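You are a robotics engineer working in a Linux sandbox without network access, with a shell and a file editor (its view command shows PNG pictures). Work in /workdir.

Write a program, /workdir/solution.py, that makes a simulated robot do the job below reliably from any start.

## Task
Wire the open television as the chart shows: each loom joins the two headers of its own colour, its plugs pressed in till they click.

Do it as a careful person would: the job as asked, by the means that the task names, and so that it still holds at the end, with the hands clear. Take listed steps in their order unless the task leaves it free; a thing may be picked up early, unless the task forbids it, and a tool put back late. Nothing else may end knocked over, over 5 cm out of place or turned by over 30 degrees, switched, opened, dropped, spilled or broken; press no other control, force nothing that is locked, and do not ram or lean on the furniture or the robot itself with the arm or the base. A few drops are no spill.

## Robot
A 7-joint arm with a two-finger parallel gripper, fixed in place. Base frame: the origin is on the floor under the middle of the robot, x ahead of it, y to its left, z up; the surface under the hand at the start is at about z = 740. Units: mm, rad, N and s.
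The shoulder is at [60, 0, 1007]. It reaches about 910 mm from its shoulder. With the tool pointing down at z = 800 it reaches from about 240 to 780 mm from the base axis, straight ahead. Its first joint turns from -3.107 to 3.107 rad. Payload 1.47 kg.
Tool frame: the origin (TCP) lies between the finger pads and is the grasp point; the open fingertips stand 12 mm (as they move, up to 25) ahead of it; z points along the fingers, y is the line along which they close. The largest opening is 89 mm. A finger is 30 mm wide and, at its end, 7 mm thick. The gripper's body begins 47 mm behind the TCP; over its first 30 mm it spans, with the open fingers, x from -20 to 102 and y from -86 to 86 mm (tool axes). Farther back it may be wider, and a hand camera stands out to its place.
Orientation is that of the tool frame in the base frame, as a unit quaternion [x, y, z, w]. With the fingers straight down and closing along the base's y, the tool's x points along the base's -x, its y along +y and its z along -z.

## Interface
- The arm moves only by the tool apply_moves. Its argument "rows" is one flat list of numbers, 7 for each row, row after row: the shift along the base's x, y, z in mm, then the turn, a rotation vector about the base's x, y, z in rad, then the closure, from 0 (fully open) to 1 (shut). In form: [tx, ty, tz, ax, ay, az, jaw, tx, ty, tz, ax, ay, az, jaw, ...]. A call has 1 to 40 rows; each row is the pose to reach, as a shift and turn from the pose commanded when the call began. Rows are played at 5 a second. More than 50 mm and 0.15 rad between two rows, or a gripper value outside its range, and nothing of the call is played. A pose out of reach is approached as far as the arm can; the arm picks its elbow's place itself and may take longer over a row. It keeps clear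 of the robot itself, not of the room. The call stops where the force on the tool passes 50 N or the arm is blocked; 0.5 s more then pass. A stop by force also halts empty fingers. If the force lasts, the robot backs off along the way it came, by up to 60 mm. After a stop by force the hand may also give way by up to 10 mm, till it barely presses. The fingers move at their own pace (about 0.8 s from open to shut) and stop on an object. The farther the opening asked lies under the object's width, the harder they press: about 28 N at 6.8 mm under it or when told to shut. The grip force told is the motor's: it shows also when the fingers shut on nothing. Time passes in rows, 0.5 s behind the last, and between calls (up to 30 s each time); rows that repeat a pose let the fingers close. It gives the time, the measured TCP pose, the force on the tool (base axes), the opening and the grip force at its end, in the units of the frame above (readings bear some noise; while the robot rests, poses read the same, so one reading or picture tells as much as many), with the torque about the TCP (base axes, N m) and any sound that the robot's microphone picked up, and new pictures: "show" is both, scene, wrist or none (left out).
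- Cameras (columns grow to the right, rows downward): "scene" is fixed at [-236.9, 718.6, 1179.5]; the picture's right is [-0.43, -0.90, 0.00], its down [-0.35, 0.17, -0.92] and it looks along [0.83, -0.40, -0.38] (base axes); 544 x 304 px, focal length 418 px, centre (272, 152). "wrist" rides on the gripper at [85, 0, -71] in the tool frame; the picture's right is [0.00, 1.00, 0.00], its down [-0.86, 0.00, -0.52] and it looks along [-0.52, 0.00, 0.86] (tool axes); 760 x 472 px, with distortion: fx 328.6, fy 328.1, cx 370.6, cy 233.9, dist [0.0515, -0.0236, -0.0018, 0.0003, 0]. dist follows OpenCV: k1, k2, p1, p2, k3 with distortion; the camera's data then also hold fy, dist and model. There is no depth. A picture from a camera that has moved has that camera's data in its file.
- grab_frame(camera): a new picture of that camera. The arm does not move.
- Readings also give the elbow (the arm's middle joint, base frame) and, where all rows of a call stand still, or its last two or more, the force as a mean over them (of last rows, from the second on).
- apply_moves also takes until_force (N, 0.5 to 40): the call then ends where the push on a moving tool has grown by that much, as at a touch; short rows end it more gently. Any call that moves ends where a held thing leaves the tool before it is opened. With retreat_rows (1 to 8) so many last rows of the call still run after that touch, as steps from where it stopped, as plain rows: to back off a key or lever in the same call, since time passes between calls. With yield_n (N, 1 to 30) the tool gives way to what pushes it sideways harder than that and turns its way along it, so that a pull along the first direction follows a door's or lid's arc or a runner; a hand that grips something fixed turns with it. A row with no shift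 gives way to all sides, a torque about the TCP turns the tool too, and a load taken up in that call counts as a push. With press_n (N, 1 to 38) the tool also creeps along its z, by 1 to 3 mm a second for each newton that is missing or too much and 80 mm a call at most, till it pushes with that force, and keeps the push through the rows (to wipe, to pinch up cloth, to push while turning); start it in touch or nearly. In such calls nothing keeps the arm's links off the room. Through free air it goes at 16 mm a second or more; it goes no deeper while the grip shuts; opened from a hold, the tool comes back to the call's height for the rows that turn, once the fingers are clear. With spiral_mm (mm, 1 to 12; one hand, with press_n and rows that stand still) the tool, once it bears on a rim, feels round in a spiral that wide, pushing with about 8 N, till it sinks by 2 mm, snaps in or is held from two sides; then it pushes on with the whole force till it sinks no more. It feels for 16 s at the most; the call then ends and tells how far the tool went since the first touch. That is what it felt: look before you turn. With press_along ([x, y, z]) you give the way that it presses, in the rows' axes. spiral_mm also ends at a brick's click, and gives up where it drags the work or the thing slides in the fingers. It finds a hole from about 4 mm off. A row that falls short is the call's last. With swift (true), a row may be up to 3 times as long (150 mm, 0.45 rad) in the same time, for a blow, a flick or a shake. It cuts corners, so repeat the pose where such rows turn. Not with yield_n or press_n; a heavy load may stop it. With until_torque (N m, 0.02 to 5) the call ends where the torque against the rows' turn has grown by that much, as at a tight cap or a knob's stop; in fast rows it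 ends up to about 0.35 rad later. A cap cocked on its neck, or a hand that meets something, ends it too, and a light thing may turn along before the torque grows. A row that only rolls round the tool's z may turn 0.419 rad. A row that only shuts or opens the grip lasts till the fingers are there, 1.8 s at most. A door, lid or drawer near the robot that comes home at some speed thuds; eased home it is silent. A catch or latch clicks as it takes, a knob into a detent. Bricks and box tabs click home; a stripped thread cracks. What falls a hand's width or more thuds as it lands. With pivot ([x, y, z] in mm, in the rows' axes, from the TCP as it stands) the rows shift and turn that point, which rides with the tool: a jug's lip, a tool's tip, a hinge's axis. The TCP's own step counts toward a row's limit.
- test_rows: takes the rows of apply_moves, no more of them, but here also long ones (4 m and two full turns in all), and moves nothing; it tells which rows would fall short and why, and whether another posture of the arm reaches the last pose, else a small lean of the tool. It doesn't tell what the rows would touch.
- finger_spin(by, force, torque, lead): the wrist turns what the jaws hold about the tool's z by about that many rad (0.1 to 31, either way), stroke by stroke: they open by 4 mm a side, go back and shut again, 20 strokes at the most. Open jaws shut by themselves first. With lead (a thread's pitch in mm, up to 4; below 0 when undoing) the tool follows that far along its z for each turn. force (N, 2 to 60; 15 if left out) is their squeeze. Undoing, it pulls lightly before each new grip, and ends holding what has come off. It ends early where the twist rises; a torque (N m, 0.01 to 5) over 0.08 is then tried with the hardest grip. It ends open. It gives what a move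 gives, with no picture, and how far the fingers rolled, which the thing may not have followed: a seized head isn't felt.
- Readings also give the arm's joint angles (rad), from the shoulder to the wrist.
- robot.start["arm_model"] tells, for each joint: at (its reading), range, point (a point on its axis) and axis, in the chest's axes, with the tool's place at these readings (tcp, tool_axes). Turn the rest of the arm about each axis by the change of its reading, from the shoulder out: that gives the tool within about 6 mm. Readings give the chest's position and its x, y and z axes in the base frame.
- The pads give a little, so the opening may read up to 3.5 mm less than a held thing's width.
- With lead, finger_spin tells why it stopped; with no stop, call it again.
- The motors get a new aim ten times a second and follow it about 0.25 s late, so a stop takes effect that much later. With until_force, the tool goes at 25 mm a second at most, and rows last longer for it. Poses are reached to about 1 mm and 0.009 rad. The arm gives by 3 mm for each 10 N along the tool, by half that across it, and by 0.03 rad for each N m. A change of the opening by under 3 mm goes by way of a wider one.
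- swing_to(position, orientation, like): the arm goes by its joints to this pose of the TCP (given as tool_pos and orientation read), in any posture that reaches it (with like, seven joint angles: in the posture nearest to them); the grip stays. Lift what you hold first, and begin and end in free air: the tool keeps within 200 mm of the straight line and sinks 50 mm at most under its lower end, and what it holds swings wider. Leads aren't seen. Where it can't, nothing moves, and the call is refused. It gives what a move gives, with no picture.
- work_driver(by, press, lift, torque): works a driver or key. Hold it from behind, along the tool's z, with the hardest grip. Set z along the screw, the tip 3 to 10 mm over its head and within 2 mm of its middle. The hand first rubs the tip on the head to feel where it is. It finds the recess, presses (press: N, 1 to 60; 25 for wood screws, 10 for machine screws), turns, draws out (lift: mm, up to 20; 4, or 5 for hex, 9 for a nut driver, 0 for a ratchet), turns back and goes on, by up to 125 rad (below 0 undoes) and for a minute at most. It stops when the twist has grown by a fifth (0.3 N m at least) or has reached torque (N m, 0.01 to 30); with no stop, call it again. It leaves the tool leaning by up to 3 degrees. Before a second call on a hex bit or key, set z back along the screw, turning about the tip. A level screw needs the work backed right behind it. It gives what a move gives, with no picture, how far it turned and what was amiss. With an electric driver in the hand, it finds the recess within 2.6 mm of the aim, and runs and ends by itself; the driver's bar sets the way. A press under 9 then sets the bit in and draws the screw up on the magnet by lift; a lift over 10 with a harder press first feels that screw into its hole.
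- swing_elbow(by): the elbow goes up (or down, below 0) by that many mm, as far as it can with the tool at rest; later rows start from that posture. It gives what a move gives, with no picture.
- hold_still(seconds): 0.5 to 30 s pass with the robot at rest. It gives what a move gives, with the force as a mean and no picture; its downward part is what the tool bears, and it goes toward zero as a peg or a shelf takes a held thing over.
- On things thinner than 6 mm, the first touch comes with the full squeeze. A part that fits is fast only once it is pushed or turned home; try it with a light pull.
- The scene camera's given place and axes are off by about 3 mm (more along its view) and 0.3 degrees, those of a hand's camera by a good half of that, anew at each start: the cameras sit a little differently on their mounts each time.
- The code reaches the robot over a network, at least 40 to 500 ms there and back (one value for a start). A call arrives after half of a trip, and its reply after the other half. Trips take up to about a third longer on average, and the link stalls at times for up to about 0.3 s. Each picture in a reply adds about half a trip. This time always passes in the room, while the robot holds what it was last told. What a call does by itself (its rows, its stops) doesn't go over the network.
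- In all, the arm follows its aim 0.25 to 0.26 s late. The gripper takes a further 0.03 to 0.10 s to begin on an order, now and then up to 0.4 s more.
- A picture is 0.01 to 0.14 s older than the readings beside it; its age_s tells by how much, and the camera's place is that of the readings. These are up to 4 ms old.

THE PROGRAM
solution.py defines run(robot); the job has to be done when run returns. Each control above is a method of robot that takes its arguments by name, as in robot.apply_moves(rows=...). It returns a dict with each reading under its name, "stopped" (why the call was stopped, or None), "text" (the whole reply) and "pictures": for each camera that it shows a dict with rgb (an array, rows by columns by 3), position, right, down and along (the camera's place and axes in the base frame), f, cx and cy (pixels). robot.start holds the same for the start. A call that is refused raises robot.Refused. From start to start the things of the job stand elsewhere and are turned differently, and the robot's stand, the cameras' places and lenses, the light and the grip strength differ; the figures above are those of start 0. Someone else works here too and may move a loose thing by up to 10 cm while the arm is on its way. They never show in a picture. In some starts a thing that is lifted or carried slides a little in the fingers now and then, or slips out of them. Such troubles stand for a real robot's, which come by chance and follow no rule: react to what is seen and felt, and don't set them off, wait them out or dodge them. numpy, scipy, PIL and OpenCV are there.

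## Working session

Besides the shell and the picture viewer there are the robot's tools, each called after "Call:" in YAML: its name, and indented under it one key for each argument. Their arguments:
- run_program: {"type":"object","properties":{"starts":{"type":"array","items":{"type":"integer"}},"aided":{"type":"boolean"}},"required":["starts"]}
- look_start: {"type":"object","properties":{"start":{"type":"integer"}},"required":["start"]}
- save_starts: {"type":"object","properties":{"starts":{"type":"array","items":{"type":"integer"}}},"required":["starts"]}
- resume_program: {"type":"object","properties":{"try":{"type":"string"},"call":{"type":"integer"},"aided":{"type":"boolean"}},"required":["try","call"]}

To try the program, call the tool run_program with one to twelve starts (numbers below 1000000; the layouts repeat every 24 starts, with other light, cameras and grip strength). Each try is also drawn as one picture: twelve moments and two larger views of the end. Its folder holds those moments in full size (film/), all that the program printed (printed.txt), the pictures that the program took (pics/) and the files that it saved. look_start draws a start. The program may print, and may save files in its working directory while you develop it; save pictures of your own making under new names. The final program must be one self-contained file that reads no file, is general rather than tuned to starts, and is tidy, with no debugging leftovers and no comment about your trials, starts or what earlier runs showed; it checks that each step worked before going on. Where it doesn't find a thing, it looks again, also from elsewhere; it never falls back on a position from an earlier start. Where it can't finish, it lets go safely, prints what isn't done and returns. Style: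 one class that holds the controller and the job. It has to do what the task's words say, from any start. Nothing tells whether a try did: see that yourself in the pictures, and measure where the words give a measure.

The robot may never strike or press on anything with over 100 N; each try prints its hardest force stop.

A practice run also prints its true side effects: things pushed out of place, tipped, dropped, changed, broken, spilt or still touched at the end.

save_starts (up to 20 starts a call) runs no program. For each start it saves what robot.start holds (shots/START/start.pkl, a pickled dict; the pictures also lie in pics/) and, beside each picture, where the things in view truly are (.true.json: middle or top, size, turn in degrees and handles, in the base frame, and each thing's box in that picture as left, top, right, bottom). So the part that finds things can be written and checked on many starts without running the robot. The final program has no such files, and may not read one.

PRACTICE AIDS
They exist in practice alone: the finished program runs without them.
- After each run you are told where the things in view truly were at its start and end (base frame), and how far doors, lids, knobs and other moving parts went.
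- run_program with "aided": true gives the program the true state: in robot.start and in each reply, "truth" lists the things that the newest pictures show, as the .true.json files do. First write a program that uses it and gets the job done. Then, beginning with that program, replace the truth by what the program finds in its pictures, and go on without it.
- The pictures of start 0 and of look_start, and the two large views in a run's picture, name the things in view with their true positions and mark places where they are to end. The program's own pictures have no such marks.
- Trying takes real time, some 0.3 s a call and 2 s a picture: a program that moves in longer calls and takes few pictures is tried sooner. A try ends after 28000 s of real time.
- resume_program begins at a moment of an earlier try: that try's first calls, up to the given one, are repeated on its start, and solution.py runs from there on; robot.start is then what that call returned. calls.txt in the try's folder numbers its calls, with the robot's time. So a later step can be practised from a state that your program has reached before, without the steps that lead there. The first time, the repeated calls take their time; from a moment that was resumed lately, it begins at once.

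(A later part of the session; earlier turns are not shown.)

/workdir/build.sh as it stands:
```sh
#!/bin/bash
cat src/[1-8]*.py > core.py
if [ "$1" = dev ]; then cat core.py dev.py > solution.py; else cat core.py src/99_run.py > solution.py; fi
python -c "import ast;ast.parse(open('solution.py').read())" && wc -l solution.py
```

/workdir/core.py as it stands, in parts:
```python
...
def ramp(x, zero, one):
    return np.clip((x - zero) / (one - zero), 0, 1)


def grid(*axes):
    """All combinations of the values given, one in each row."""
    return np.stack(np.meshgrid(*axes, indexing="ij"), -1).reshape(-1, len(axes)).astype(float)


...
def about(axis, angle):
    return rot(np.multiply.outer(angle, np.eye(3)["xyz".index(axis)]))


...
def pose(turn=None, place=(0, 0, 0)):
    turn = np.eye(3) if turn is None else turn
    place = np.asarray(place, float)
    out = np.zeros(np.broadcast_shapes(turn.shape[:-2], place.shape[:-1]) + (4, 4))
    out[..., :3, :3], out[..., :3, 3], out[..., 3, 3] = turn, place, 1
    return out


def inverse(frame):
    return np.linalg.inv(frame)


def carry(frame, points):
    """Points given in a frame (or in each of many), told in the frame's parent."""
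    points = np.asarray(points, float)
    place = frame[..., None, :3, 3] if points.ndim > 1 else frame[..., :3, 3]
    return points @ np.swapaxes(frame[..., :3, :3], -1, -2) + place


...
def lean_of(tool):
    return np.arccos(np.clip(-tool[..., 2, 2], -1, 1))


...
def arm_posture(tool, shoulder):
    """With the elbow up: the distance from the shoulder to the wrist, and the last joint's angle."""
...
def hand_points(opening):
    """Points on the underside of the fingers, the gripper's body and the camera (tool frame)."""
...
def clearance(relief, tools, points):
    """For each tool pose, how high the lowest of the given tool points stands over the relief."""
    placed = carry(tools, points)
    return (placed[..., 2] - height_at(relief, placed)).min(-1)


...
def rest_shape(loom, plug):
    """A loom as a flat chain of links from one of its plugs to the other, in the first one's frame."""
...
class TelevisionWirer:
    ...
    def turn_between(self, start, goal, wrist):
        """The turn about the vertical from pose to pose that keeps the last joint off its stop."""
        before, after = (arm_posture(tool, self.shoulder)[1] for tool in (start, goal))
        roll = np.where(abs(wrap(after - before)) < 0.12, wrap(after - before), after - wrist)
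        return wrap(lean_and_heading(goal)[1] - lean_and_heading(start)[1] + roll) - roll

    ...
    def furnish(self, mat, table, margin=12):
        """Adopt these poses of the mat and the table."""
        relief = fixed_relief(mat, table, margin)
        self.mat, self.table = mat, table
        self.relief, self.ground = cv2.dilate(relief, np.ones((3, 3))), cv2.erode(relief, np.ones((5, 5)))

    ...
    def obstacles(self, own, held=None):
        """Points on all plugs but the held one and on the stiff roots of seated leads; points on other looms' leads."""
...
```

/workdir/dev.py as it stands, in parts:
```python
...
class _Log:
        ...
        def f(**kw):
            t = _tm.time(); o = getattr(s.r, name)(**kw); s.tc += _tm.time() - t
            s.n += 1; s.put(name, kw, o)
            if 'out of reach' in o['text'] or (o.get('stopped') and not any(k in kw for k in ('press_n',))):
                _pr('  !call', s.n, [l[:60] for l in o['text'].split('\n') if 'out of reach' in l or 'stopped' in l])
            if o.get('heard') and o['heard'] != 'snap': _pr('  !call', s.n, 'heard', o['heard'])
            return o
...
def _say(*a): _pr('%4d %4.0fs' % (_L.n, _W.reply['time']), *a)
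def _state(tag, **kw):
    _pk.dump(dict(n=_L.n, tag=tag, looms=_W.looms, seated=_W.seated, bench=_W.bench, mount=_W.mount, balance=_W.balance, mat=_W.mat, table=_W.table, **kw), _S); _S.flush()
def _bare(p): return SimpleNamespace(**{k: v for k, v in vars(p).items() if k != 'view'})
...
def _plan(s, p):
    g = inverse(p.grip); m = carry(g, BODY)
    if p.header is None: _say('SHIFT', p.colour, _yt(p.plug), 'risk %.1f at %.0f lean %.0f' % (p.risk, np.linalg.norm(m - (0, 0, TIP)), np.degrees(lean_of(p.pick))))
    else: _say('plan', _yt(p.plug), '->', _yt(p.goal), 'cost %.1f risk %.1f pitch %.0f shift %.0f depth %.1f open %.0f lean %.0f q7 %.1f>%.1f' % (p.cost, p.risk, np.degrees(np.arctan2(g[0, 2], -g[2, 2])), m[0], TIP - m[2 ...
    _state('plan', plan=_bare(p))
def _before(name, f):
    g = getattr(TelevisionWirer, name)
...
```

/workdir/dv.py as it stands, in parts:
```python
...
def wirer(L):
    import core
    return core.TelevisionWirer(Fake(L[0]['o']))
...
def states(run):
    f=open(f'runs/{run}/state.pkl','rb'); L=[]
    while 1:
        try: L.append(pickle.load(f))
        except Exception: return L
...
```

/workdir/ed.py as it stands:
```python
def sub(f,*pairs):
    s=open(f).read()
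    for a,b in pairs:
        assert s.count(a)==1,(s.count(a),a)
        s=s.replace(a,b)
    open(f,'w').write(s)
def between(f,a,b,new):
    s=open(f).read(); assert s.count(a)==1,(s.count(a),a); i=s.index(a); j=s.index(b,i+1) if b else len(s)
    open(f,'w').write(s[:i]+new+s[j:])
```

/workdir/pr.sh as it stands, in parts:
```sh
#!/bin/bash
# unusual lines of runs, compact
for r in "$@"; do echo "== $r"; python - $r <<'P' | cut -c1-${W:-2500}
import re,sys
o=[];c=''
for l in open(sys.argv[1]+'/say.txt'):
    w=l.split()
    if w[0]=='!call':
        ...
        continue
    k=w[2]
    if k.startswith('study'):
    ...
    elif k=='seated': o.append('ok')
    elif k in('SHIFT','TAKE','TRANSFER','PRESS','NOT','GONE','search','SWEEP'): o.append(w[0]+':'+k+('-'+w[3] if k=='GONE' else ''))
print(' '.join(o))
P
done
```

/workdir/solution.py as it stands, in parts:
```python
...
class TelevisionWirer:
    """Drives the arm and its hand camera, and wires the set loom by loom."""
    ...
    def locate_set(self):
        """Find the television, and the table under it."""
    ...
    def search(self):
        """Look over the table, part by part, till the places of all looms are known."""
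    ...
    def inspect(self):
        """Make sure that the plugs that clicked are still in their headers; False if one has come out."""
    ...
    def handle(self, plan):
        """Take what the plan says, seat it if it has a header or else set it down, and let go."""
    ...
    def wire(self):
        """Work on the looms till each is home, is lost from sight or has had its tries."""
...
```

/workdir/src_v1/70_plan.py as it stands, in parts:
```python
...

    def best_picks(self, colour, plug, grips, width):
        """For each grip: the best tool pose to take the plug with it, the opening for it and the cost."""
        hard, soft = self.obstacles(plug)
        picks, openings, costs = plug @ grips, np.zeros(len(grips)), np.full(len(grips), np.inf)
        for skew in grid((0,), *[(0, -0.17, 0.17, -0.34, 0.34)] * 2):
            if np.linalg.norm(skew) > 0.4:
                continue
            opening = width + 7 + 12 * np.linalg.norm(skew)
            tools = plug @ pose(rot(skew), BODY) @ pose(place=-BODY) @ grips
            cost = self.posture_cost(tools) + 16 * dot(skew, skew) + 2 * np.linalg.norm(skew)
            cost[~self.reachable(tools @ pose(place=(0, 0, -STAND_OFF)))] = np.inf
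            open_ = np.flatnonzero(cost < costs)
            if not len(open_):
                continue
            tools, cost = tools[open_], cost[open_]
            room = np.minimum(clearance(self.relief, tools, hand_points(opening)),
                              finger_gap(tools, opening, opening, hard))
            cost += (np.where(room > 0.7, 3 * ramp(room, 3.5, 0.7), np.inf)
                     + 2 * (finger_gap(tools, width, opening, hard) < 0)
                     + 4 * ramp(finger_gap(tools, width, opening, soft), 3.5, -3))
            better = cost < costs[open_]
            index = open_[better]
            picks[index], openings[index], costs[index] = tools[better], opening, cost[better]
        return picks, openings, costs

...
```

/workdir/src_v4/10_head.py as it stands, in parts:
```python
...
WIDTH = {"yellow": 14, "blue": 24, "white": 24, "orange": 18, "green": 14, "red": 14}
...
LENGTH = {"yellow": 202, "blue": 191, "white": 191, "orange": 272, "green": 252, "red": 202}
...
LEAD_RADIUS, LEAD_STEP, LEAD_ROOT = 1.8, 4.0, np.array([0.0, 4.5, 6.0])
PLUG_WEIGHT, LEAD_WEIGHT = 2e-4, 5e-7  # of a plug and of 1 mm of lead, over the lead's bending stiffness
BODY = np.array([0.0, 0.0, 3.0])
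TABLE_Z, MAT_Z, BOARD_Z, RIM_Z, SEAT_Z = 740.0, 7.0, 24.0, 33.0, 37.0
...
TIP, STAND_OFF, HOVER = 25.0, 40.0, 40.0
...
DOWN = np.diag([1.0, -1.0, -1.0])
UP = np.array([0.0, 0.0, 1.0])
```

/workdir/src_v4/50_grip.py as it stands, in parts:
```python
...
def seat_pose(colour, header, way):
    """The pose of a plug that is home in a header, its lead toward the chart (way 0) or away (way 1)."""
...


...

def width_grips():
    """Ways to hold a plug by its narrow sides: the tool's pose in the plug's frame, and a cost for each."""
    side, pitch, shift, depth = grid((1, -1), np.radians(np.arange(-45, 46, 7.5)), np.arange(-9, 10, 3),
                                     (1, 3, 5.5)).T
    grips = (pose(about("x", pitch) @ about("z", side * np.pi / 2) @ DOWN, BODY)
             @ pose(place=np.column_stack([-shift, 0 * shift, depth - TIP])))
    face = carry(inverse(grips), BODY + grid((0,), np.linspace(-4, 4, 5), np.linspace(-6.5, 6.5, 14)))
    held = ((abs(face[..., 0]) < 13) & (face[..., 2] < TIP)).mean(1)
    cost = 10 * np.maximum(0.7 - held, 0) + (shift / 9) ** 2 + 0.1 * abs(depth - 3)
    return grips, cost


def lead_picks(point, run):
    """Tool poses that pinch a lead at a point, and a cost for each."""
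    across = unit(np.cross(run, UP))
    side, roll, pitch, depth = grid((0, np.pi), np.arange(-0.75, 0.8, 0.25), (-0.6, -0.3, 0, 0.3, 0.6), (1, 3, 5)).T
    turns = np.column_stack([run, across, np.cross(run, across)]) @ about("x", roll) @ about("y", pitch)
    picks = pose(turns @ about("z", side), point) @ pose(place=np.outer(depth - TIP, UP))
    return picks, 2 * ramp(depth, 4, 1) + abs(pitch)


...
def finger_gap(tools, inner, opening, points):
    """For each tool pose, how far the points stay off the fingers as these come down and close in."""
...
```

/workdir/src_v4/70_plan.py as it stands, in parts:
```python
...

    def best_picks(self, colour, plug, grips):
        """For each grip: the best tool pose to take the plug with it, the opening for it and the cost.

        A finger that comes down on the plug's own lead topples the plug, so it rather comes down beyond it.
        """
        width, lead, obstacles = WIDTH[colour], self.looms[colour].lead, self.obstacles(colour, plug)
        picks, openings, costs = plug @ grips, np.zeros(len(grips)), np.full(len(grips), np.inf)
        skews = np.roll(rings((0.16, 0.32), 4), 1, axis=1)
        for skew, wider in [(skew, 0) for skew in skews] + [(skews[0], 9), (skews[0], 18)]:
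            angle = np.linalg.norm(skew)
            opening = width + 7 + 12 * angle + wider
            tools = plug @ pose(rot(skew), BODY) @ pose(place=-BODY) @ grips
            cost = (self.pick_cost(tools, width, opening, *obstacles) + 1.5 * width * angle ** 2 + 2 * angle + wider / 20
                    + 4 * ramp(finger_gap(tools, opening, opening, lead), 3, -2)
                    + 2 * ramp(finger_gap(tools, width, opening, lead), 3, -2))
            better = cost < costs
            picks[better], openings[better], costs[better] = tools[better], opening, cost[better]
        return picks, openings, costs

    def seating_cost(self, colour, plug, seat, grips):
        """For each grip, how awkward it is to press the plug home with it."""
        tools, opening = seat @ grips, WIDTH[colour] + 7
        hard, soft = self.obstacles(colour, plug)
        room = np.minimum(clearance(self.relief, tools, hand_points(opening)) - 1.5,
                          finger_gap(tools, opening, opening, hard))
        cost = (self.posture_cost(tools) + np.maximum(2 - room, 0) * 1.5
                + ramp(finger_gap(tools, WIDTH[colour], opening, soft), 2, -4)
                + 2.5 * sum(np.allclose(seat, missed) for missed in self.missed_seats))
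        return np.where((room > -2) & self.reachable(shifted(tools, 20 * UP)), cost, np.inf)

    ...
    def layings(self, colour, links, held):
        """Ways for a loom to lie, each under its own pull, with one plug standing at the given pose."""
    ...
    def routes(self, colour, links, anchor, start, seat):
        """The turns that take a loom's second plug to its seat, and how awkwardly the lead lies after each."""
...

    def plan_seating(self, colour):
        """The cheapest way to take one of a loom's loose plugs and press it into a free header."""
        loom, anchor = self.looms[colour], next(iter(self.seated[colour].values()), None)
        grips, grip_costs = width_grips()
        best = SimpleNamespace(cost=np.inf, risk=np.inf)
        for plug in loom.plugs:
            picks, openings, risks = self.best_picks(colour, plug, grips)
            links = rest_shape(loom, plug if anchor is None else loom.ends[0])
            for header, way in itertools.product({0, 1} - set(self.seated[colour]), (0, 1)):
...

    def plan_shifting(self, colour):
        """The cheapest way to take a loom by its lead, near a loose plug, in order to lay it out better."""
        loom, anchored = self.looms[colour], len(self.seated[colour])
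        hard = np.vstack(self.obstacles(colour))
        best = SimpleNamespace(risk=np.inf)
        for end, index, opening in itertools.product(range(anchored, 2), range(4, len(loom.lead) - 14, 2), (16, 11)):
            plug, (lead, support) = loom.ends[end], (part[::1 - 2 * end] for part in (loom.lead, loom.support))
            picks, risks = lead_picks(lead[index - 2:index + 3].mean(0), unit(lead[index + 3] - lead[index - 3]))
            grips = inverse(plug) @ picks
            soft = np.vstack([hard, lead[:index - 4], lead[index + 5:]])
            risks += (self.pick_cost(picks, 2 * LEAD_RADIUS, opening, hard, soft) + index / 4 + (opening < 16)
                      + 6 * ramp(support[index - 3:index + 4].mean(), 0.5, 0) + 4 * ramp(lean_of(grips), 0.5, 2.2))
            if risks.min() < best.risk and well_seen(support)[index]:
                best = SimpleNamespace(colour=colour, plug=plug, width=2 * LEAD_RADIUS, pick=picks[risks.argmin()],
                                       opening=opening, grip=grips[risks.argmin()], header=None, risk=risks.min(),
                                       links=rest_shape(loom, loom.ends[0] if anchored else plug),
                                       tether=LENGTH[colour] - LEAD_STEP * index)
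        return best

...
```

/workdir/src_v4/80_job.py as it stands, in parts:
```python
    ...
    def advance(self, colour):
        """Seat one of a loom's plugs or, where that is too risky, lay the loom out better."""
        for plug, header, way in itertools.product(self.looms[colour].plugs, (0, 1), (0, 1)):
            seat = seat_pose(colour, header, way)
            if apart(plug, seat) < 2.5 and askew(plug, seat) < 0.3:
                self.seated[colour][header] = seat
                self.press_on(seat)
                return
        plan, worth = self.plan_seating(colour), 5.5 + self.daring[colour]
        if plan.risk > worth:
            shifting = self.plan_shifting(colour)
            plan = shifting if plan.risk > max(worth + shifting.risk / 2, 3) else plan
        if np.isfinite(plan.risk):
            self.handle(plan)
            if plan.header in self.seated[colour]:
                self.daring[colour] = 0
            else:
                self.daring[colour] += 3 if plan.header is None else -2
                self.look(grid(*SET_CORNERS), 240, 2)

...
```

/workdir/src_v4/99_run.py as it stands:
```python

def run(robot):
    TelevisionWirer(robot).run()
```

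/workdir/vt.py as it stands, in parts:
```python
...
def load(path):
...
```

```bash
cd /workdir && cat ed.py; ls; grep -n "resume" *.py | head
cat > /tmp/e.py <<'E'
from ed import *
sub('src/10_head.py',("BODY = np.array([0.0, 0.0, 3.0])","BODY, THICKNESS = np.array([0.0, 0.0, 3.0]), 9"))
between('src/50_grip.py','def width_grips','def lead_picks','''def side_grips():
    """Ways to hold a plug by its narrow sides: the tool's pose in the plug's frame, and a cost for each."""
    side, pitch, shift, depth = grid((1, -1), np.radians(np.arange(-45, 46, 7.5)), np.arange(-9, 10, 3),
                                     (1, 3, 5.5)).T
    grips = (pose(about("x", pitch) @ about("z", side * np.pi / 2) @ DOWN, BODY)
             @ pose(place=np.column_stack([-shift, 0 * shift, depth - TIP])))
    face = carry(inverse(grips), BODY + grid((0,), np.linspace(-4, 4, 5), np.linspace(-6.5, 6.5, 14)))
    held = ((abs(face[..., 0]) < 13) & (face[..., 2] < TIP)).mean(1)
    cost = 10 * np.maximum(0.7 - held, 0) + (shift / 9) ** 2 + 0.1 * abs(depth - 3)
    return grips, cost


def face_grips(colour):
    """Ways to hold a plug by its broad faces, beside its lead, as one must if it lies on its side; and costs."""
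    side, roll, shift, depth = grid((0, np.pi), np.radians(np.arange(-52.5, 53, 7.5)), np.arange(-18, 19, 3),
                                    (-3, 0, 3, 6)).T
    grips = (pose(about("y", roll) @ about("z", side) @ DOWN, LEAD_ROOT * UP)
             @ pose(place=np.column_stack([-shift, 0 * shift, depth - TIP])))
    face = carry(inverse(grips), BODY + grid(np.arange(1 - WIDTH[colour], WIDTH[colour]) / 2, (0,),
                                             np.arange(-13, 14) / 2))
    area = ((abs(face[..., 0]) < 14) & (face[..., 2] < TIP)).sum(1) / 4
    good = (area > 12) & ((abs(shift) == 18) | (depth == -3))
    return grips[good], 2 + 50 / area[good]


''')
sub('src/70_plan.py',
("def best_picks(self, colour, plug, grips):","def best_picks(self, colour, plug, grips, width):"),
("width, lead, obstacles = WIDTH[colour], self.looms[colour].lead, self.obstacles(colour, plug)","lead, obstacles = self.looms[colour].lead, self.obstacles(colour, plug)"),
("def seating_cost(self, colour, plug, seat, grips):","def seating_cost(self, colour, plug, seat, grips, width):"),
("tools, opening = seat @ grips, WIDTH[colour] + 7","tools, opening = seat @ grips, width + 7"),
("clearance(self.relief, tools, hand_points(opening)) - 1.5,","clearance(self.relief, tools, np.vstack([hand_points(width), hand_points(opening)])) - 1.5,"),
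("finger_gap(tools, WIDTH[colour], opening, soft), 2, -4)","finger_gap(tools, width, opening, soft), 2, -4)"),
)
between('src/70_plan.py','    def plan_seating','    def plan_shifting','''    def plan_seating(self, colour, by_faces=False):
        """The cheapest way to take one of a loom's loose plugs and press it into a free header."""
        loom, anchor = self.looms[colour], next(iter(self.seated[colour].values()), None)
        width, (grips, grip_costs) = (THICKNESS, face_grips(colour)) if by_faces else (WIDTH[colour], side_grips())
        best = SimpleNamespace(cost=np.inf, risk=np.inf)
        for plug in loom.plugs:
            picks, openings, risks = self.best_picks(colour, plug, grips, width)
            links = rest_shape(loom, plug if anchor is None else loom.ends[0])
            for header, way in itertools.product({0, 1} - set(self.seated[colour]), (0, 1)):
                seat = seat_pose(colour, header, way)
                costs = grip_costs + risks + self.seating_cost(colour, plug, seat, grips, width)
                turns = self.turn_between(picks, seat @ grips, arm_posture(picks, self.shoulder)[1])
                if anchor is None:
                    laying = min(self.layings(colour, links, seat), key=lambda one: one.cost)
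                    toppled = sum(ramp(far[2, 2], 0.85, 0.2) for far in loom.plugs if far is not plug)
                    costs += laying.cost + 6 * toppled + 0.1 * abs(turns) + min(
                        self.routes(colour, links, seat, laying.plug, seat_pose(colour, 1 - header, last))[2].min()
                        for last in (0, 1))
                else:
                    windings, leads, route_costs = self.routes(colour, links, anchor, plug, seat)
                    route = abs(turns[:, None] - windings).argmin(1)
                    costs += route_costs[route]
                    laying = SimpleNamespace(lead=leads[route[costs.argmin()]])
                index = costs.argmin()
                if costs[index] < best.cost:
                    best = SimpleNamespace(colour=colour, plug=plug, width=width, pick=picks[index],
                                           opening=openings[index], grip=grips[index], links=links, header=header,
                                           goal=seat, laying=laying, cost=costs[index], tether=LENGTH[colour],
                                           risk=(grip_costs + risks)[index])
        return best

''')
sub('src/80_job.py',("""        plan, worth = self.plan_seating(colour), 5.5 + self.daring[colour]
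""","""        plan = min(self.plan_seating(colour), self.plan_seating(colour, by_faces=True), key=lambda one: one.cost)
        worth = 5.5 + self.daring[colour]
"""))
E
./py /tmp/e.py && ./build.sh dev && cat > /tmp/f.py <<'E'
from dv import *
from core import *
for c in ('red','orange','white'): g,k=face_grips(c); print(c,len(g),k.min(),k.max())
for r in sys.argv[1:]:
    run=r[5:]; S=states(run); last=None
    W=wirer([pickle.load(open(f'runs/{run}/log.pkl','rb'))])
    for s in S:
        if s['tag']!='plan' or s['plan'].header is not None: continue
        p=s['plan']; k=(p.colour,len(s['seated'][p.colour]))
        n=n+1 if k==last else 0; last=k
        if n>1 or not s['looms'][p.colour].plugs: continue
        W.bench=s['bench']; W.furnish(s['mat'],s['table']); W.looms=s['looms']; W.seated=s['seated']
        R=p.plug[:3,:3]; roll=np.degrees(np.arctan2(-R[2,0],R[2,2])); pitch=np.degrees(np.arcsin(R[2,1]))
        a=W.plan_seating(p.colour); t=time.time(); b=W.plan_seating(p.colour,True); t=time.time()-t
        print(run[-2:],s['n'],*k,'%.0f/%.0f'%(roll,pitch),'side %.1f/%.1f face %.1f/%.1f'%(a.risk,a.cost,b.risk,b.cost),*(['lean %.0f>%.0f'%tuple(np.degrees([lean_of(b.pick),lean_of(b.grip)])),(carry(inverse(b.grip),(0,0,6))-(0,0,TIP))[::2].round()] if np.isfinite(b.cost) else []),'%.1fs'%t)
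E
./py /tmp/f.py runs/019_*
```

```text
def sub(f,*pairs):
    s=open(f).read()
    for a,b in pairs:
        assert s.count(a)==1,(s.count(a),a)
        s=s.replace(a,b)
    open(f,'w').write(s)
def between(f,a,b,new):
    s=open(f).read(); assert s.count(a)==1,(s.count(a),a); i=s.index(a); j=s.index(b,i+1) if b else len(s)
    open(f,'w').write(s[:i]+new+s[j:])
at.py
ba.py
ba0.pkl
build.sh
calls.py
core.py
core16.py
dev.py
dv.py
ed.py
gr.py
land.py
lib0.py
lk.py
mont.py
pics
pr.sh
pv.py
py
pz.py
rg.py
rg2.py
runs
shots
sl.sh
solution.py
sq.py
src
src_v1
src_v2
src_v3
src_v4
st.py
start0
sv.py
t1.py
tv.py
v
vt.py
1710 solution.py
red 288 2.91324200913242 6.081632653061225
orange 404 2.6578947368421053 6.0
white 424 2.4357298474945535 5.921568627450981
50 389 orange 1 -165/-27 side inf/inf face inf/inf 0.1s
50 403 orange 1 -146/-27 side inf/inf face inf/inf 0.2s
50 573 green 1 -90/40 side inf/inf face inf/inf 0.1s
50 587 green 1 -87/43 side inf/inf face 16.4/22.6 lean 54>38 [-12.   3.] 0.1s
53 159 red 1 13/-11 side 4.6/5.6 face 9.2/10.2 lean 17>0 [18. -3.] 0.4s
53 173 red 1 -5/3 side 4.1/4.7 face 7.5/8.2 lean 2>8 [18. -6.] 0.2s
53 224 orange 1 -61/-13 side inf/inf face 10.1/14.7 lean 30>38 [-15.   3.] 0.3s
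53 238 orange 1 -49/6 side inf/inf face 9.9/13.8 lean 12>38 [-6.  3.] 0.1s
56 149 white 1 54/-35 side 10.3/15.9 face 6.5/9.2 lean 43>23 [-18.   0.] 0.2s
56 177 white 1 39/-32 side 9.5/13.1 face 6.0/7.8 lean 38>8 [-18.  -3.] 0.2s
56 325 green 1 -56/-0 side inf/inf face 5.6/9.6 lean 19>38 [6. 3.] 0.1s
56 340 green 1 -3/6 side 9.3/11.1 face 5.8/7.5 lean 7>8 [18. -3.] 0.1s
58 159 green 1 -142/6 side inf/inf face inf/inf 0.1s
58 173 green 1 -89/12 side inf/inf face 7.5/10.8 lean 37>45 [9. 3.] 0.1s
58 310 white 1 -51/32 side 13.4/23.0 face 7.5/18.1 lean 33>45 [3. 3.] 0.2s
58 345 white 1 -42/-45 side 13.1/15.7 face 10.9/12.8 lean 53>8 [-9.  3.] 0.2s
64 141 blue 1 -13/-4 side 7.3/8.4 face 3.5/4.6 lean 6>0 [-18.  -6.] 0.1s
64 278 green 0 2/55 side inf/inf face 5.7/16.2 lean 26>45 [-3.  3.] 0.6s
64 294 green 0 94/85 side inf/inf face 9.2/21.4 lean 47>38 [-12.   3.] 0.6s
65 147 red 1 -54/8 side inf/inf face 5.2/9.8 lean 11>53 [-6.  3.] 0.1s
65 161 red 1 -41/13 side inf/inf face 6.8/10.1 lean 15>15 [-18.  -3.] 0.1s
65 251 yellow 1 -19/-7 side inf/inf face 11.3/14.4 lean 20>0 [-18.  -6.] 0.1s
65 262 yellow 1 -19/-5 side inf/inf face 11.0/14.0 lean 20>0 [-18.  -6.] 0.1s
66 163 orange 1 -94/22 side inf/inf face 8.6/13.9 lean 51>38 [-12.   3.] 0.2s
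66 202 orange 1 0/-8 side 7.1/11.4 face 4.1/8.0 lean 11>8 [18. -3.] 0.2s
66 314 green 0 -91/60 side inf/inf face 8.5/19.8 lean 29>45 [0. 3.] 0.7s
67 222 green 1 34/-3 side 3.3/5.1 face 6.4/8.6 lean 10>15 [-18.  -6.] 0.1s
67 277 orange 1 -61/36 side inf/inf face inf/inf 0.2s
```

```bash
cd /workdir && cat > /tmp/e.py <<'E'
from ed import *
sub('dev.py',("    _state('plan', plan=_bare(p))\n","""    if p.width == THICKNESS:
        r = carry(g, LEAD_ROOT * UP); f = carry(g, BODY + grid(np.arange(1 - WIDTH[p.colour], WIDTH[p.colour]) / 2, (0,), np.arange(-13, 14) / 2))
        _say('FACE', p.colour, 'phi %.0f shift %.0f depth %.0f area %.0f' % (np.degrees(lean_of(p.grip)), r[0], TIP - r[2], ((abs(f[:, 0]) < 14) & (f[:, 2] < TIP)).sum() / 4))
    _state('plan', plan=_bare(p))
"""))
sub('pr.sh',("'SWEEP')","'SWEEP','FACE')"))
E
./py /tmp/e.py; ./build.sh dev; cat > exp1.py <<'E'

_fg = face_grips
_R = np.random.default_rng(int(_tm.time() * 1000) % 100000)
def face_grips(colour):
    g, c = _fg(colour)
    want = _R.choice([0, 22, 37, 45, 45, 52])
    return g, c - 2 + abs(np.degrees(lean_of(g)) - want) / 2
def _adv(self, colour):
    plan = self.plan_seating(colour, True)
    if not np.isfinite(plan.cost) or self.daring[colour] < -2: plan = self.plan_seating(colour)
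    if np.isfinite(plan.cost):
        self.handle(plan)
        self.daring[colour] = 0 if plan.header in self.seated[colour] else self.daring[colour] - 2
TelevisionWirer.advance = _adv
TIME_LIMIT = 1050
def _run(self):
    self.locate_set(); self.search(); self.wire(); self.inspect()
TelevisionWirer.run = _run
E
cat exp1.py >> solution.py
```

```text
1713 solution.py
```

Call:
run_program:
  starts: [48,54,55,52,67]

```text
start 48: the program ran to its end; ended at 1097 s after 303 calls; force stops 0; side effects: none; picture: runs/020_start48/film.png
truly, at the start (base frame, mm): white loom middle [447.0, 655.0, 753.0]; white loom plug middle [368.0, 650.0, 757.0], turned -44.0 degrees; white loom plug middle [482.0, 684.0, 750.0], turned -143.0 degrees; red loom middle [689.0, 68.0, 752.0]; red loom plug middle [727.0, 80.0, 759.0], turned -177.0 degrees; red loom plug middle [633.0, 35.0, 751.0], turned 44.0 degrees; blue loom middle [338.0, 536.0, 756.0]; blue loom plug middle [375.0, 476.0, 757.0], turned 101.0 degrees; blue loom plug middle [370.0, 584.0, 757.0], turned 51.0 degrees; green loom middle [606.0, 55.0, 752.0]; green loom plug middle [524.0, 99.0, 750.0], turned 152.0 degrees; green loom plug middle [681.0, 8.0, 757.0], turned -39.0 degrees; yellow loom middle [301.0, 514.0, 758.0]; yellow loom plug middle [317.0, 507.0, 757.0], turned 174.0 degrees; yellow loom plug middle [350.0, 577.0, 757.0], turned 142.0 degrees; orange loom middle [746.0, 27.0, 756.0]
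truly, at the end (base frame, mm): white loom middle [598.0, 280.0, 774.0]; white loom plug middle [563.0, 313.0, 777.0], turned -46.0 degrees; white loom plug middle [635.0, 255.0, 777.0], turned 137.0 degrees; red loom middle [594.0, 423.0, 780.0]; red loom plug middle [582.0, 455.0, 777.0], turned 136.0 degrees; red loom plug middle [604.0, 352.0, 779.0], turned -44.0 degrees; blue loom middle [709.0, 351.0, 773.0]; blue loom plug middle [672.0, 366.0, 777.0], turned -43.0 degrees; blue loom plug middle [679.0, 282.0, 778.0], turned -47.0 degrees; green loom middle [543.0, 200.0, 784.0]; green loom plug middle [495.0, 281.0, 777.0], turned 133.0 degrees; yellow loom middle [673.0, 178.0, 775.0]; orange loom middle [748.0, 24.0, 756.0]; open television middle [616.0, 292.0, 763.0], turned -45.0 degrees; job board middle [616.0, 292.0, 747.0], turned -45.0 degrees
SEATED 10 at 1096.9
real 1404 s, in calls 1180 s, cpu 190

start 54: the program ran to its end; ended at 1022 s after 281 calls; force stops 0; side effects: none; picture: runs/020_start54/film.png
truly, at the start (base frame, mm): white loom middle [394.0, 496.0, 755.0]; white loom plug middle [358.0, 507.0, 757.0], turned -169.0 degrees; white loom plug middle [383.0, 565.0, 757.0], turned -158.0 degrees; red loom middle [733.0, 140.0, 755.0]; red loom plug middle [728.0, 51.0, 757.0], turned -28.0 degrees; red loom plug middle [770.0, 170.0, 757.0], turned 41.0 degrees; blue loom middle [331.0, 522.0, 754.0]; blue loom plug middle [339.0, 510.0, 757.0], turned -136.0 degrees; blue loom plug middle [363.0, 570.0, 757.0], turned 75.0 degrees; green loom middle [712.0, 45.0, 761.0]; green loom plug middle [705.0, -73.0, 750.0], turned -16.0 degrees; green loom plug middle [650.0, 117.0, 757.0], turned -43.0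 degrees; yellow loom middle [311.0, 533.0, 758.0]; yellow loom plug middle [289.0, 510.0, 757.0], turned 138.0 degrees; yellow loom plug middle [317.0, 625.0, 757.0], turned -158.0 degrees; orange loom middle [842.0, 88.0, 753.0]
truly, at the end (base frame, mm): white loom middle [539.0, 301.0, 783.0]; white loom plug middle [581.0, 300.0, 778.0], turned 133.0 degrees; white loom plug middle [510.0, 357.0, 777.0], turned 137.0 degrees; red loom middle [564.0, 475.0, 774.0]; red loom plug middle [528.0, 500.0, 777.0], turned -46.0 degrees; red loom plug middle [549.0, 397.0, 779.0], turned -48.0 degrees; blue loom middle [622.0, 390.0, 776.0]; blue loom plug middle [619.0, 410.0, 777.0], turned 134.0 degrees; blue loom plug middle [626.0, 326.0, 777.0], turned -46.0 degrees; green loom middle [470.0, 254.0, 777.0]; green loom plug middle [442.0, 326.0, 778.0], turned 137.0 degrees; green loom plug middle [576.0, 249.0, 779.0], turned 137.0 degrees; yellow loom middle [582.0, 183.0, 777.0]; yellow loom plug middle [551.0, 215.0, 778.0], turned 130.0 degrees; orange loom middle [560.0, 262.0, 779.0]; orange loom plug middle [497.0, 271.0, 778.0], turned 134.0 degrees
SEATED 12 at 1021.4
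real 1306 s, in calls 1089 s, cpu 190

start 55: the program ran to its end; ended at 1142 s after 279 calls; force stops 0; side effects: none; picture: runs/020_start55/film.png
truly, at the start (base frame, mm): white loom middle [272.0, 205.0, 755.0]; white loom plug middle [220.0, 270.0, 750.0], turned 125.0 degrees; white loom plug middle [329.0, 137.0, 750.0], turned -35.0 degrees; red loom middle [739.0, 17.0, 753.0]; red loom plug middle [740.0, 73.0, 757.0], turned -43.0 degrees; blue loom middle [432.0, 581.0, 754.0]; blue loom plug middle [497.0, 556.0, 750.0], turned -106.0 degrees; blue loom plug middle [372.0, 618.0, 757.0], turned 90.0 degrees; green loom middle [763.0, -9.0, 754.0]; green loom plug middle [756.0, -82.0, 757.0], turned 39.0 degrees; yellow loom middle [224.0, 455.0, 754.0]; yellow loom plug middle [158.0, 392.0, 750.0], turned -3.0 degrees; yellow loom plug middle [286.0, 450.0, 757.0], turned -19.0 degrees; orange loom middle [808.0, -123.0, 752.0]; orange loom plug middle [758.0, -244.0, 750.0], turned 27.0 degrees; orange loom plug middle [863.0, -1.0, 757.0], turned -167.0 degrees
truly, at the end (base frame, mm): white loom middle [370.0, 290.0, 762.0]; white loom plug middle [366.0, 373.0, 756.0], turned 98.0 degrees; white loom plug middle [364.0, 202.0, 753.0], turned -76.0 degrees; red loom middle [547.0, 331.0, 776.0]; red loom plug middle [560.0, 279.0, 777.0], turned 135.0 degrees; red loom plug middle [541.0, 383.0, 777.0], turned -44.0 degrees; blue loom middle [432.0, 581.0, 754.0]; blue loom plug middle [497.0, 556.0, 750.0], turned -106.0 degrees; blue loom plug middle [372.0, 618.0, 757.0], turned 90.0 degrees; green loom middle [552.0, 108.0, 768.0]; green loom plug middle [582.0, 131.0, 777.0], turned 132.0 degrees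; green loom plug middle [634.0, 126.0, 772.0], turned -170.0 degrees; yellow loom middle [586.0, 66.0, 778.0]; yellow loom plug middle [655.0, 112.0, 778.0], turned 135.0 degrees; yellow loom plug middle [556.0, 97.0, 778.0], turned 129.0 degrees; orange loom middle [564.0, 135.0, 772.0]
SEATED 7 at 1141.3
real 1354 s, in calls 1032 s, cpu 289

start 52: the program ran to its end; ended at 1142 s after 284 calls; force stops 0; side effects: none; picture: runs/020_start52/film.png
truly, at the start (base frame, mm): white loom middle [379.0, 578.0, 756.0]; white loom plug middle [323.0, 541.0, 757.0], turned -43.0 degrees; white loom plug middle [347.0, 600.0, 757.0], turned -78.0 degrees; red loom middle [708.0, 148.0, 755.0]; red loom plug middle [693.0, 86.0, 757.0], turned 53.0 degrees; red loom plug middle [734.0, 206.0, 757.0], turned -127.0 degrees; blue loom middle [432.0, 572.0, 761.0]; blue loom plug middle [335.0, 578.0, 757.0], turned -123.0 degrees; blue loom plug middle [507.0, 602.0, 757.0], turned -158.0 degrees; green loom middle [752.0, 133.0, 753.0]; green loom plug middle [724.0, 19.0, 757.0], turned -59.0 degrees; green loom plug middle [772.0, 218.0, 757.0], turned 39.0 degrees; yellow loom middle [236.0, 611.0, 754.0]; yellow loom plug middle [275.0, 582.0, 757.0], turned 153.0 degrees; yellow loom plug middle [281.0, 659.0, 757.0], turned 93.0 degrees; orange loom middle [622.0, 74.0, 753.0]
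truly, at the end (base frame, mm): white loom middle [536.0, 368.0, 785.0]; white loom plug middle [474.0, 392.0, 777.0], turned -47.0 degrees; white loom plug middle [546.0, 334.0, 777.0], turned -45.0 degrees; red loom middle [502.0, 484.0, 778.0]; red loom plug middle [514.0, 432.0, 779.0], turned 130.0 degrees; red loom plug middle [492.0, 535.0, 778.0], turned -50.0 degrees; blue loom middle [625.0, 419.0, 774.0]; blue loom plug middle [590.0, 362.0, 777.0], turned -46.0 degrees; blue loom plug middle [583.0, 445.0, 777.0], turned -44.0 degrees; green loom middle [495.0, 369.0, 781.0]; green loom plug middle [406.0, 361.0, 778.0], turned -45.0 degrees; green loom plug middle [540.0, 285.0, 777.0], turned -46.0 degrees; yellow loom middle [537.0, 228.0, 776.0]; yellow loom plug middle [515.0, 250.0, 778.0], turned 134.0 degrees; orange loom middle [622.0, 74.0, 753.0]; orange loom plug middle [609.0, 48.0, 751.0], turned 9.0 degrees
SEATED 10 at 1141.2
real 1390 s, in calls 1141 s, cpu 221

start 67: the program ran to its end; ended at 1077 s after 287 calls; force stops 0; side effects: none; picture: runs/020_start67/film.png
truly, at the start (base frame, mm): white loom middle [334.0, 460.0, 754.0]; white loom plug middle [287.0, 434.0, 757.0], turned -12.0 degrees; white loom plug middle [342.0, 449.0, 757.0], turned 24.0 degrees; red loom middle [804.0, 43.0, 754.0]; red loom plug middle [775.0, 49.0, 757.0], turned 103.0 degrees; red loom plug middle [830.0, 6.0, 757.0], turned -104.0 degrees; blue loom plug middle [258.0, 390.0, 757.0], turned -23.0 degrees; blue loom plug middle [262.0, 543.0, 757.0], turned 28.0 degrees; green loom middle [617.0, -157.0, 744.0]; green loom plug middle [557.0, -83.0, 750.0], turned 99.0 degrees; green loom plug middle [710.0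, -194.0, 750.0], turned 175.0 degrees; orange loom middle [823.0, 118.0, 756.0]; orange loom plug middle [827.0, 98.0, 757.0], turned 57.0 degrees; orange loom plug middle [851.0, 220.0, 750.0], turned 139.0 degrees; open television middle [485.0, 261.0, 763.0], turned -45.0 degrees; job board middle [485.0, 261.0, 747.0], turned -45.0 degrees
truly, at the end (base frame, mm): white loom middle [434.0, 264.0, 776.0]; white loom plug middle [458.0, 209.0, 770.0], turned 25.0 degrees; white loom plug middle [433.0, 281.0, 778.0], turned 134.0 degrees; red loom middle [804.0, 43.0, 754.0]; red loom plug middle [775.0, 49.0, 757.0], turned 103.0 degrees; red loom plug middle [830.0, 6.0, 757.0], turned -104.0 degrees; blue loom middle [526.0, 273.0, 773.0]; blue loom plug middle [541.0, 335.0, 778.0], turned 136.0 degrees; blue loom plug middle [548.0, 252.0, 778.0], turned -46.0 degrees; green loom middle [421.0, 191.0, 772.0]; green loom plug middle [365.0, 250.0, 777.0], turned 137.0 degrees; green loom plug middle [498.0, 175.0, 778.0], turned 136.0 degrees; yellow loom middle [500.0, 110.0, 779.0]; yellow loom plug middle [572.0, 157.0, 778.0], turned 139.0 degrees; yellow loom plug middle [474.0, 140.0, 778.0], turned 137.0 degrees; orange loom middle [823.0, 118.0, 756.0]
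SEATED 7 at 1077.3
real 1321 s, in calls 1085 s, cpu 211
```

```bash
cd /workdir; cat > fa.sh <<'E'
#!/bin/bash
# outcome of each face grip
for r in "$@"; do awk -v r=${r: -2} '$3=="FACE"{if(s)print s; s=$4" phi "$6" s "$8" d "$10" A "$12" "r":"$1; next} $3=="plan"||$3=="SHIFT"{if(s)print s; s=""} s&&($3=="seated"||$4=="FAILED"||$3=="NOT"){$1="";$2="";s=s" "substr($0,3,40)} END{if(s)print s}' $r/say.txt; done | sort -k3,3n -k9,9n
E
chmod +x fa.sh; ./fa.sh runs/020_*; grep -h "pop\|GONE" runs/020_*/say.txt
```

```text
green phi 0 s -18 d 3 A 16 48:229 seated [-0.4 -0.2 -0.9]
red phi 0 s -18 d 3 A 16 52:52 seated [ 0.3 0.8 -0.3]
green phi 0 s 18 d 6 A 24 55:148 seated [ 1.3 -0. -2.1]
yellow phi 0 s 18 d 6 A 24 52:74 seated [ 0.5 -0.3 -3.4]
yellow phi 0 s 18 d 6 A 24 52:95 seated [ 1.1 0. -4. ]
yellow phi 0 s 18 d 6 A 24 55:51 seated [ 1.2 -0.2 -2.8]
yellow phi 0 s 18 d 6 A 24 67:63 seated [ 0.5 0.6 -3.6]
white phi 0 s -18 d 0 A 26 48:20 seated [ 1.9 0.2 -3.8]
white phi 0 s 18 d 0 A 26 55:93 TAKE FAILED 0.2
orange phi 0 s -18 d 3 A 29 48:289 TAKE FAILED 0.0
orange phi 0 s -18 d 3 A 29 55:128 seated [ 1. -0. -2.9]
orange phi 0 s 18 d 6 A 43 54:249 seated [ 2.3 -0.1 -2.5]
orange phi 0 s 18 d 6 A 43 55:105 seated [-0.6 -0.2 -2.8]
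blue phi 0 s 18 d 3 A 49 67:121 seated [ 0.9 0.3 -3.2]
blue phi 0 s 18 d 6 A 71 52:116 PRESS FAILED [-0. -7.1 30.7]
white phi 0 s 18 d 6 A 71 67:227 seated [ 1.2 0.1 -0.2]
green phi 8 s -18 d 3 A 20 55:166 TAKE FAILED 19.8
green phi 23 s -18 d 6 A 18 48:209 seated [ 0.5 -0.4 -1.5]
green phi 23 s -18 d 6 A 18 52:241 seated [ 0.2 0.1 -3.2]
green phi 23 s -18 d 6 A 18 67:205 seated [ 2.4 0.1 -5. ]
red phi 23 s -18 d 6 A 18 52:30 seated [-0.6 0.7 -2.8]
red phi 23 s -18 d 6 A 18 54:172 seated [2.3 0.3 0.2]
red phi 23 s -18 d 6 A 18 55:215 seated [-1.3 -0.6 -2.4]
yellow phi 23 s -18 d 6 A 18 67:44 seated [ 0.9 -0.8 -3.5]
yellow phi 23 s 18 d 6 A 18 55:70 seated [ 2.1 0.3 -3.3]
green phi 23 s 18 d 3 A 24 54:153 seated [ 1. 0.3 -1.2]
yellow phi 23 s 18 d 3 A 24 55:27 PRESS FAILED [-3.1 -3.4 34.5]
blue phi 23 s -18 d 6 A 50 48:165 seated [ 0.2 0.5 -1.3]
blue phi 23 s -18 d 6 A 50 52:140 seated [ 1.1 -0.1 -2.4]
white phi 23 s -18 d 6 A 50 54:114 seated [-0.2 0.2 -0.7]
white phi 23 s 18 d 6 A 50 52:183 seated [ 0.7 0.3 -1.3]
green phi 30 s 18 d 0 A 12 55:176 TAKE FAILED 20.0
yellow phi 38 s -18 d 6 A 14 48:125 seated [-0.2 0.5 -1.9]
green phi 38 s -6 d -3 A 17 52:260 seated [ 0.3 0.1 -1.7]
green phi 38 s -6 d -3 A 17 54:134 seated [3.7 0.6 2. ]
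red phi 38 s -12 d -3 A 17 54:192 PRESS FAILED [ 0. -0.6 49.3]
red phi 38 s 3 d -3 A 17 48:268 seated [ 3.1 0.2 -0.1]
white phi 38 s 3 d -3 A 51 52:221 seated [ 2. 0.4 -3. ]
green phi 45 s -6 d -3 A 20 67:167 PRESS FAILED [-0.4 0.2 49.5]
red phi 45 s -6 d -3 A 20 48:81 PRESS FAILED [ 0.2 -4.5 30.5]
red phi 45 s -6 d -3 A 20 54:211 seated [ 0.1 -0.1 0.4]
yellow phi 45 s -0 d -3 A 20 54:37 seated [-0. -0.3 -0.8]
orange phi 45 s 0 d -3 A 34 54:231 seated [ 0.1 -0.3 0.5]
blue phi 45 s 6 d -3 A 47 67:101 PRESS FAILED [-0.9 -7.1 35.4]
white phi 45 s -6 d -3 A 47 67:140 PRESS FAILED [-0.6 -3.2 39.3]
blue phi 45 s -3 d -3 A 60 48:145 seated [-0.6 0.2 1. ]
blue phi 45 s -3 d -3 A 60 54:75 seated [-0.2 0.3 0. ]
blue phi 45 s -3 d -3 A 60 67:83 seated [ 0.8 0.7 -0.2]
blue phi 45 s 3 d -3 A 60 54:56 seated [-0.1 -1. 0.6]
white phi 45 s -3 d -3 A 60 48:38 seated [-0.3 -0.1 -0.5]
white phi 45 s -3 d -3 A 60 52:202 PRESS FAILED [ 0.2 -6. 37.5]
white phi 45 s -3 d -3 A 60 54:96 seated [-2.5 0.3 1.1]
white phi 45 s -3 d -3 A 60 67:247 PRESS FAILED [-0.7 -6.1 38.3]
red phi 53 s -9 d -3 A 20 55:236 seated [ 1.5 0.3 -2.2]
green phi 53 s -0 d -3 A 22 67:185 seated [ 0.1 0.5 -3.4]
green phi 53 s -6 d -3 A 22 48:58 PRESS FAILED [-0.2 -0.1 50.6]
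red phi 53 s 0 d -3 A 22 48:185 PRESS FAILED [-0.3 -5.5 32.4]
yellow phi 53 s -6 d -3 A 22 48:106 seated [-1.3 0.2 0.7]
yellow phi 53 s -6 d -3 A 22 54:18 seated [ 2. -0.2 0.8]
white phi 53 s -6 d -3 A 56 55:256 PRESS FAILED [ 0. -3.4 39.1]
white phi 53 s -6 d -3 A 56 67:267 PRESS FAILED [-2.4 -5. 36.6]
```

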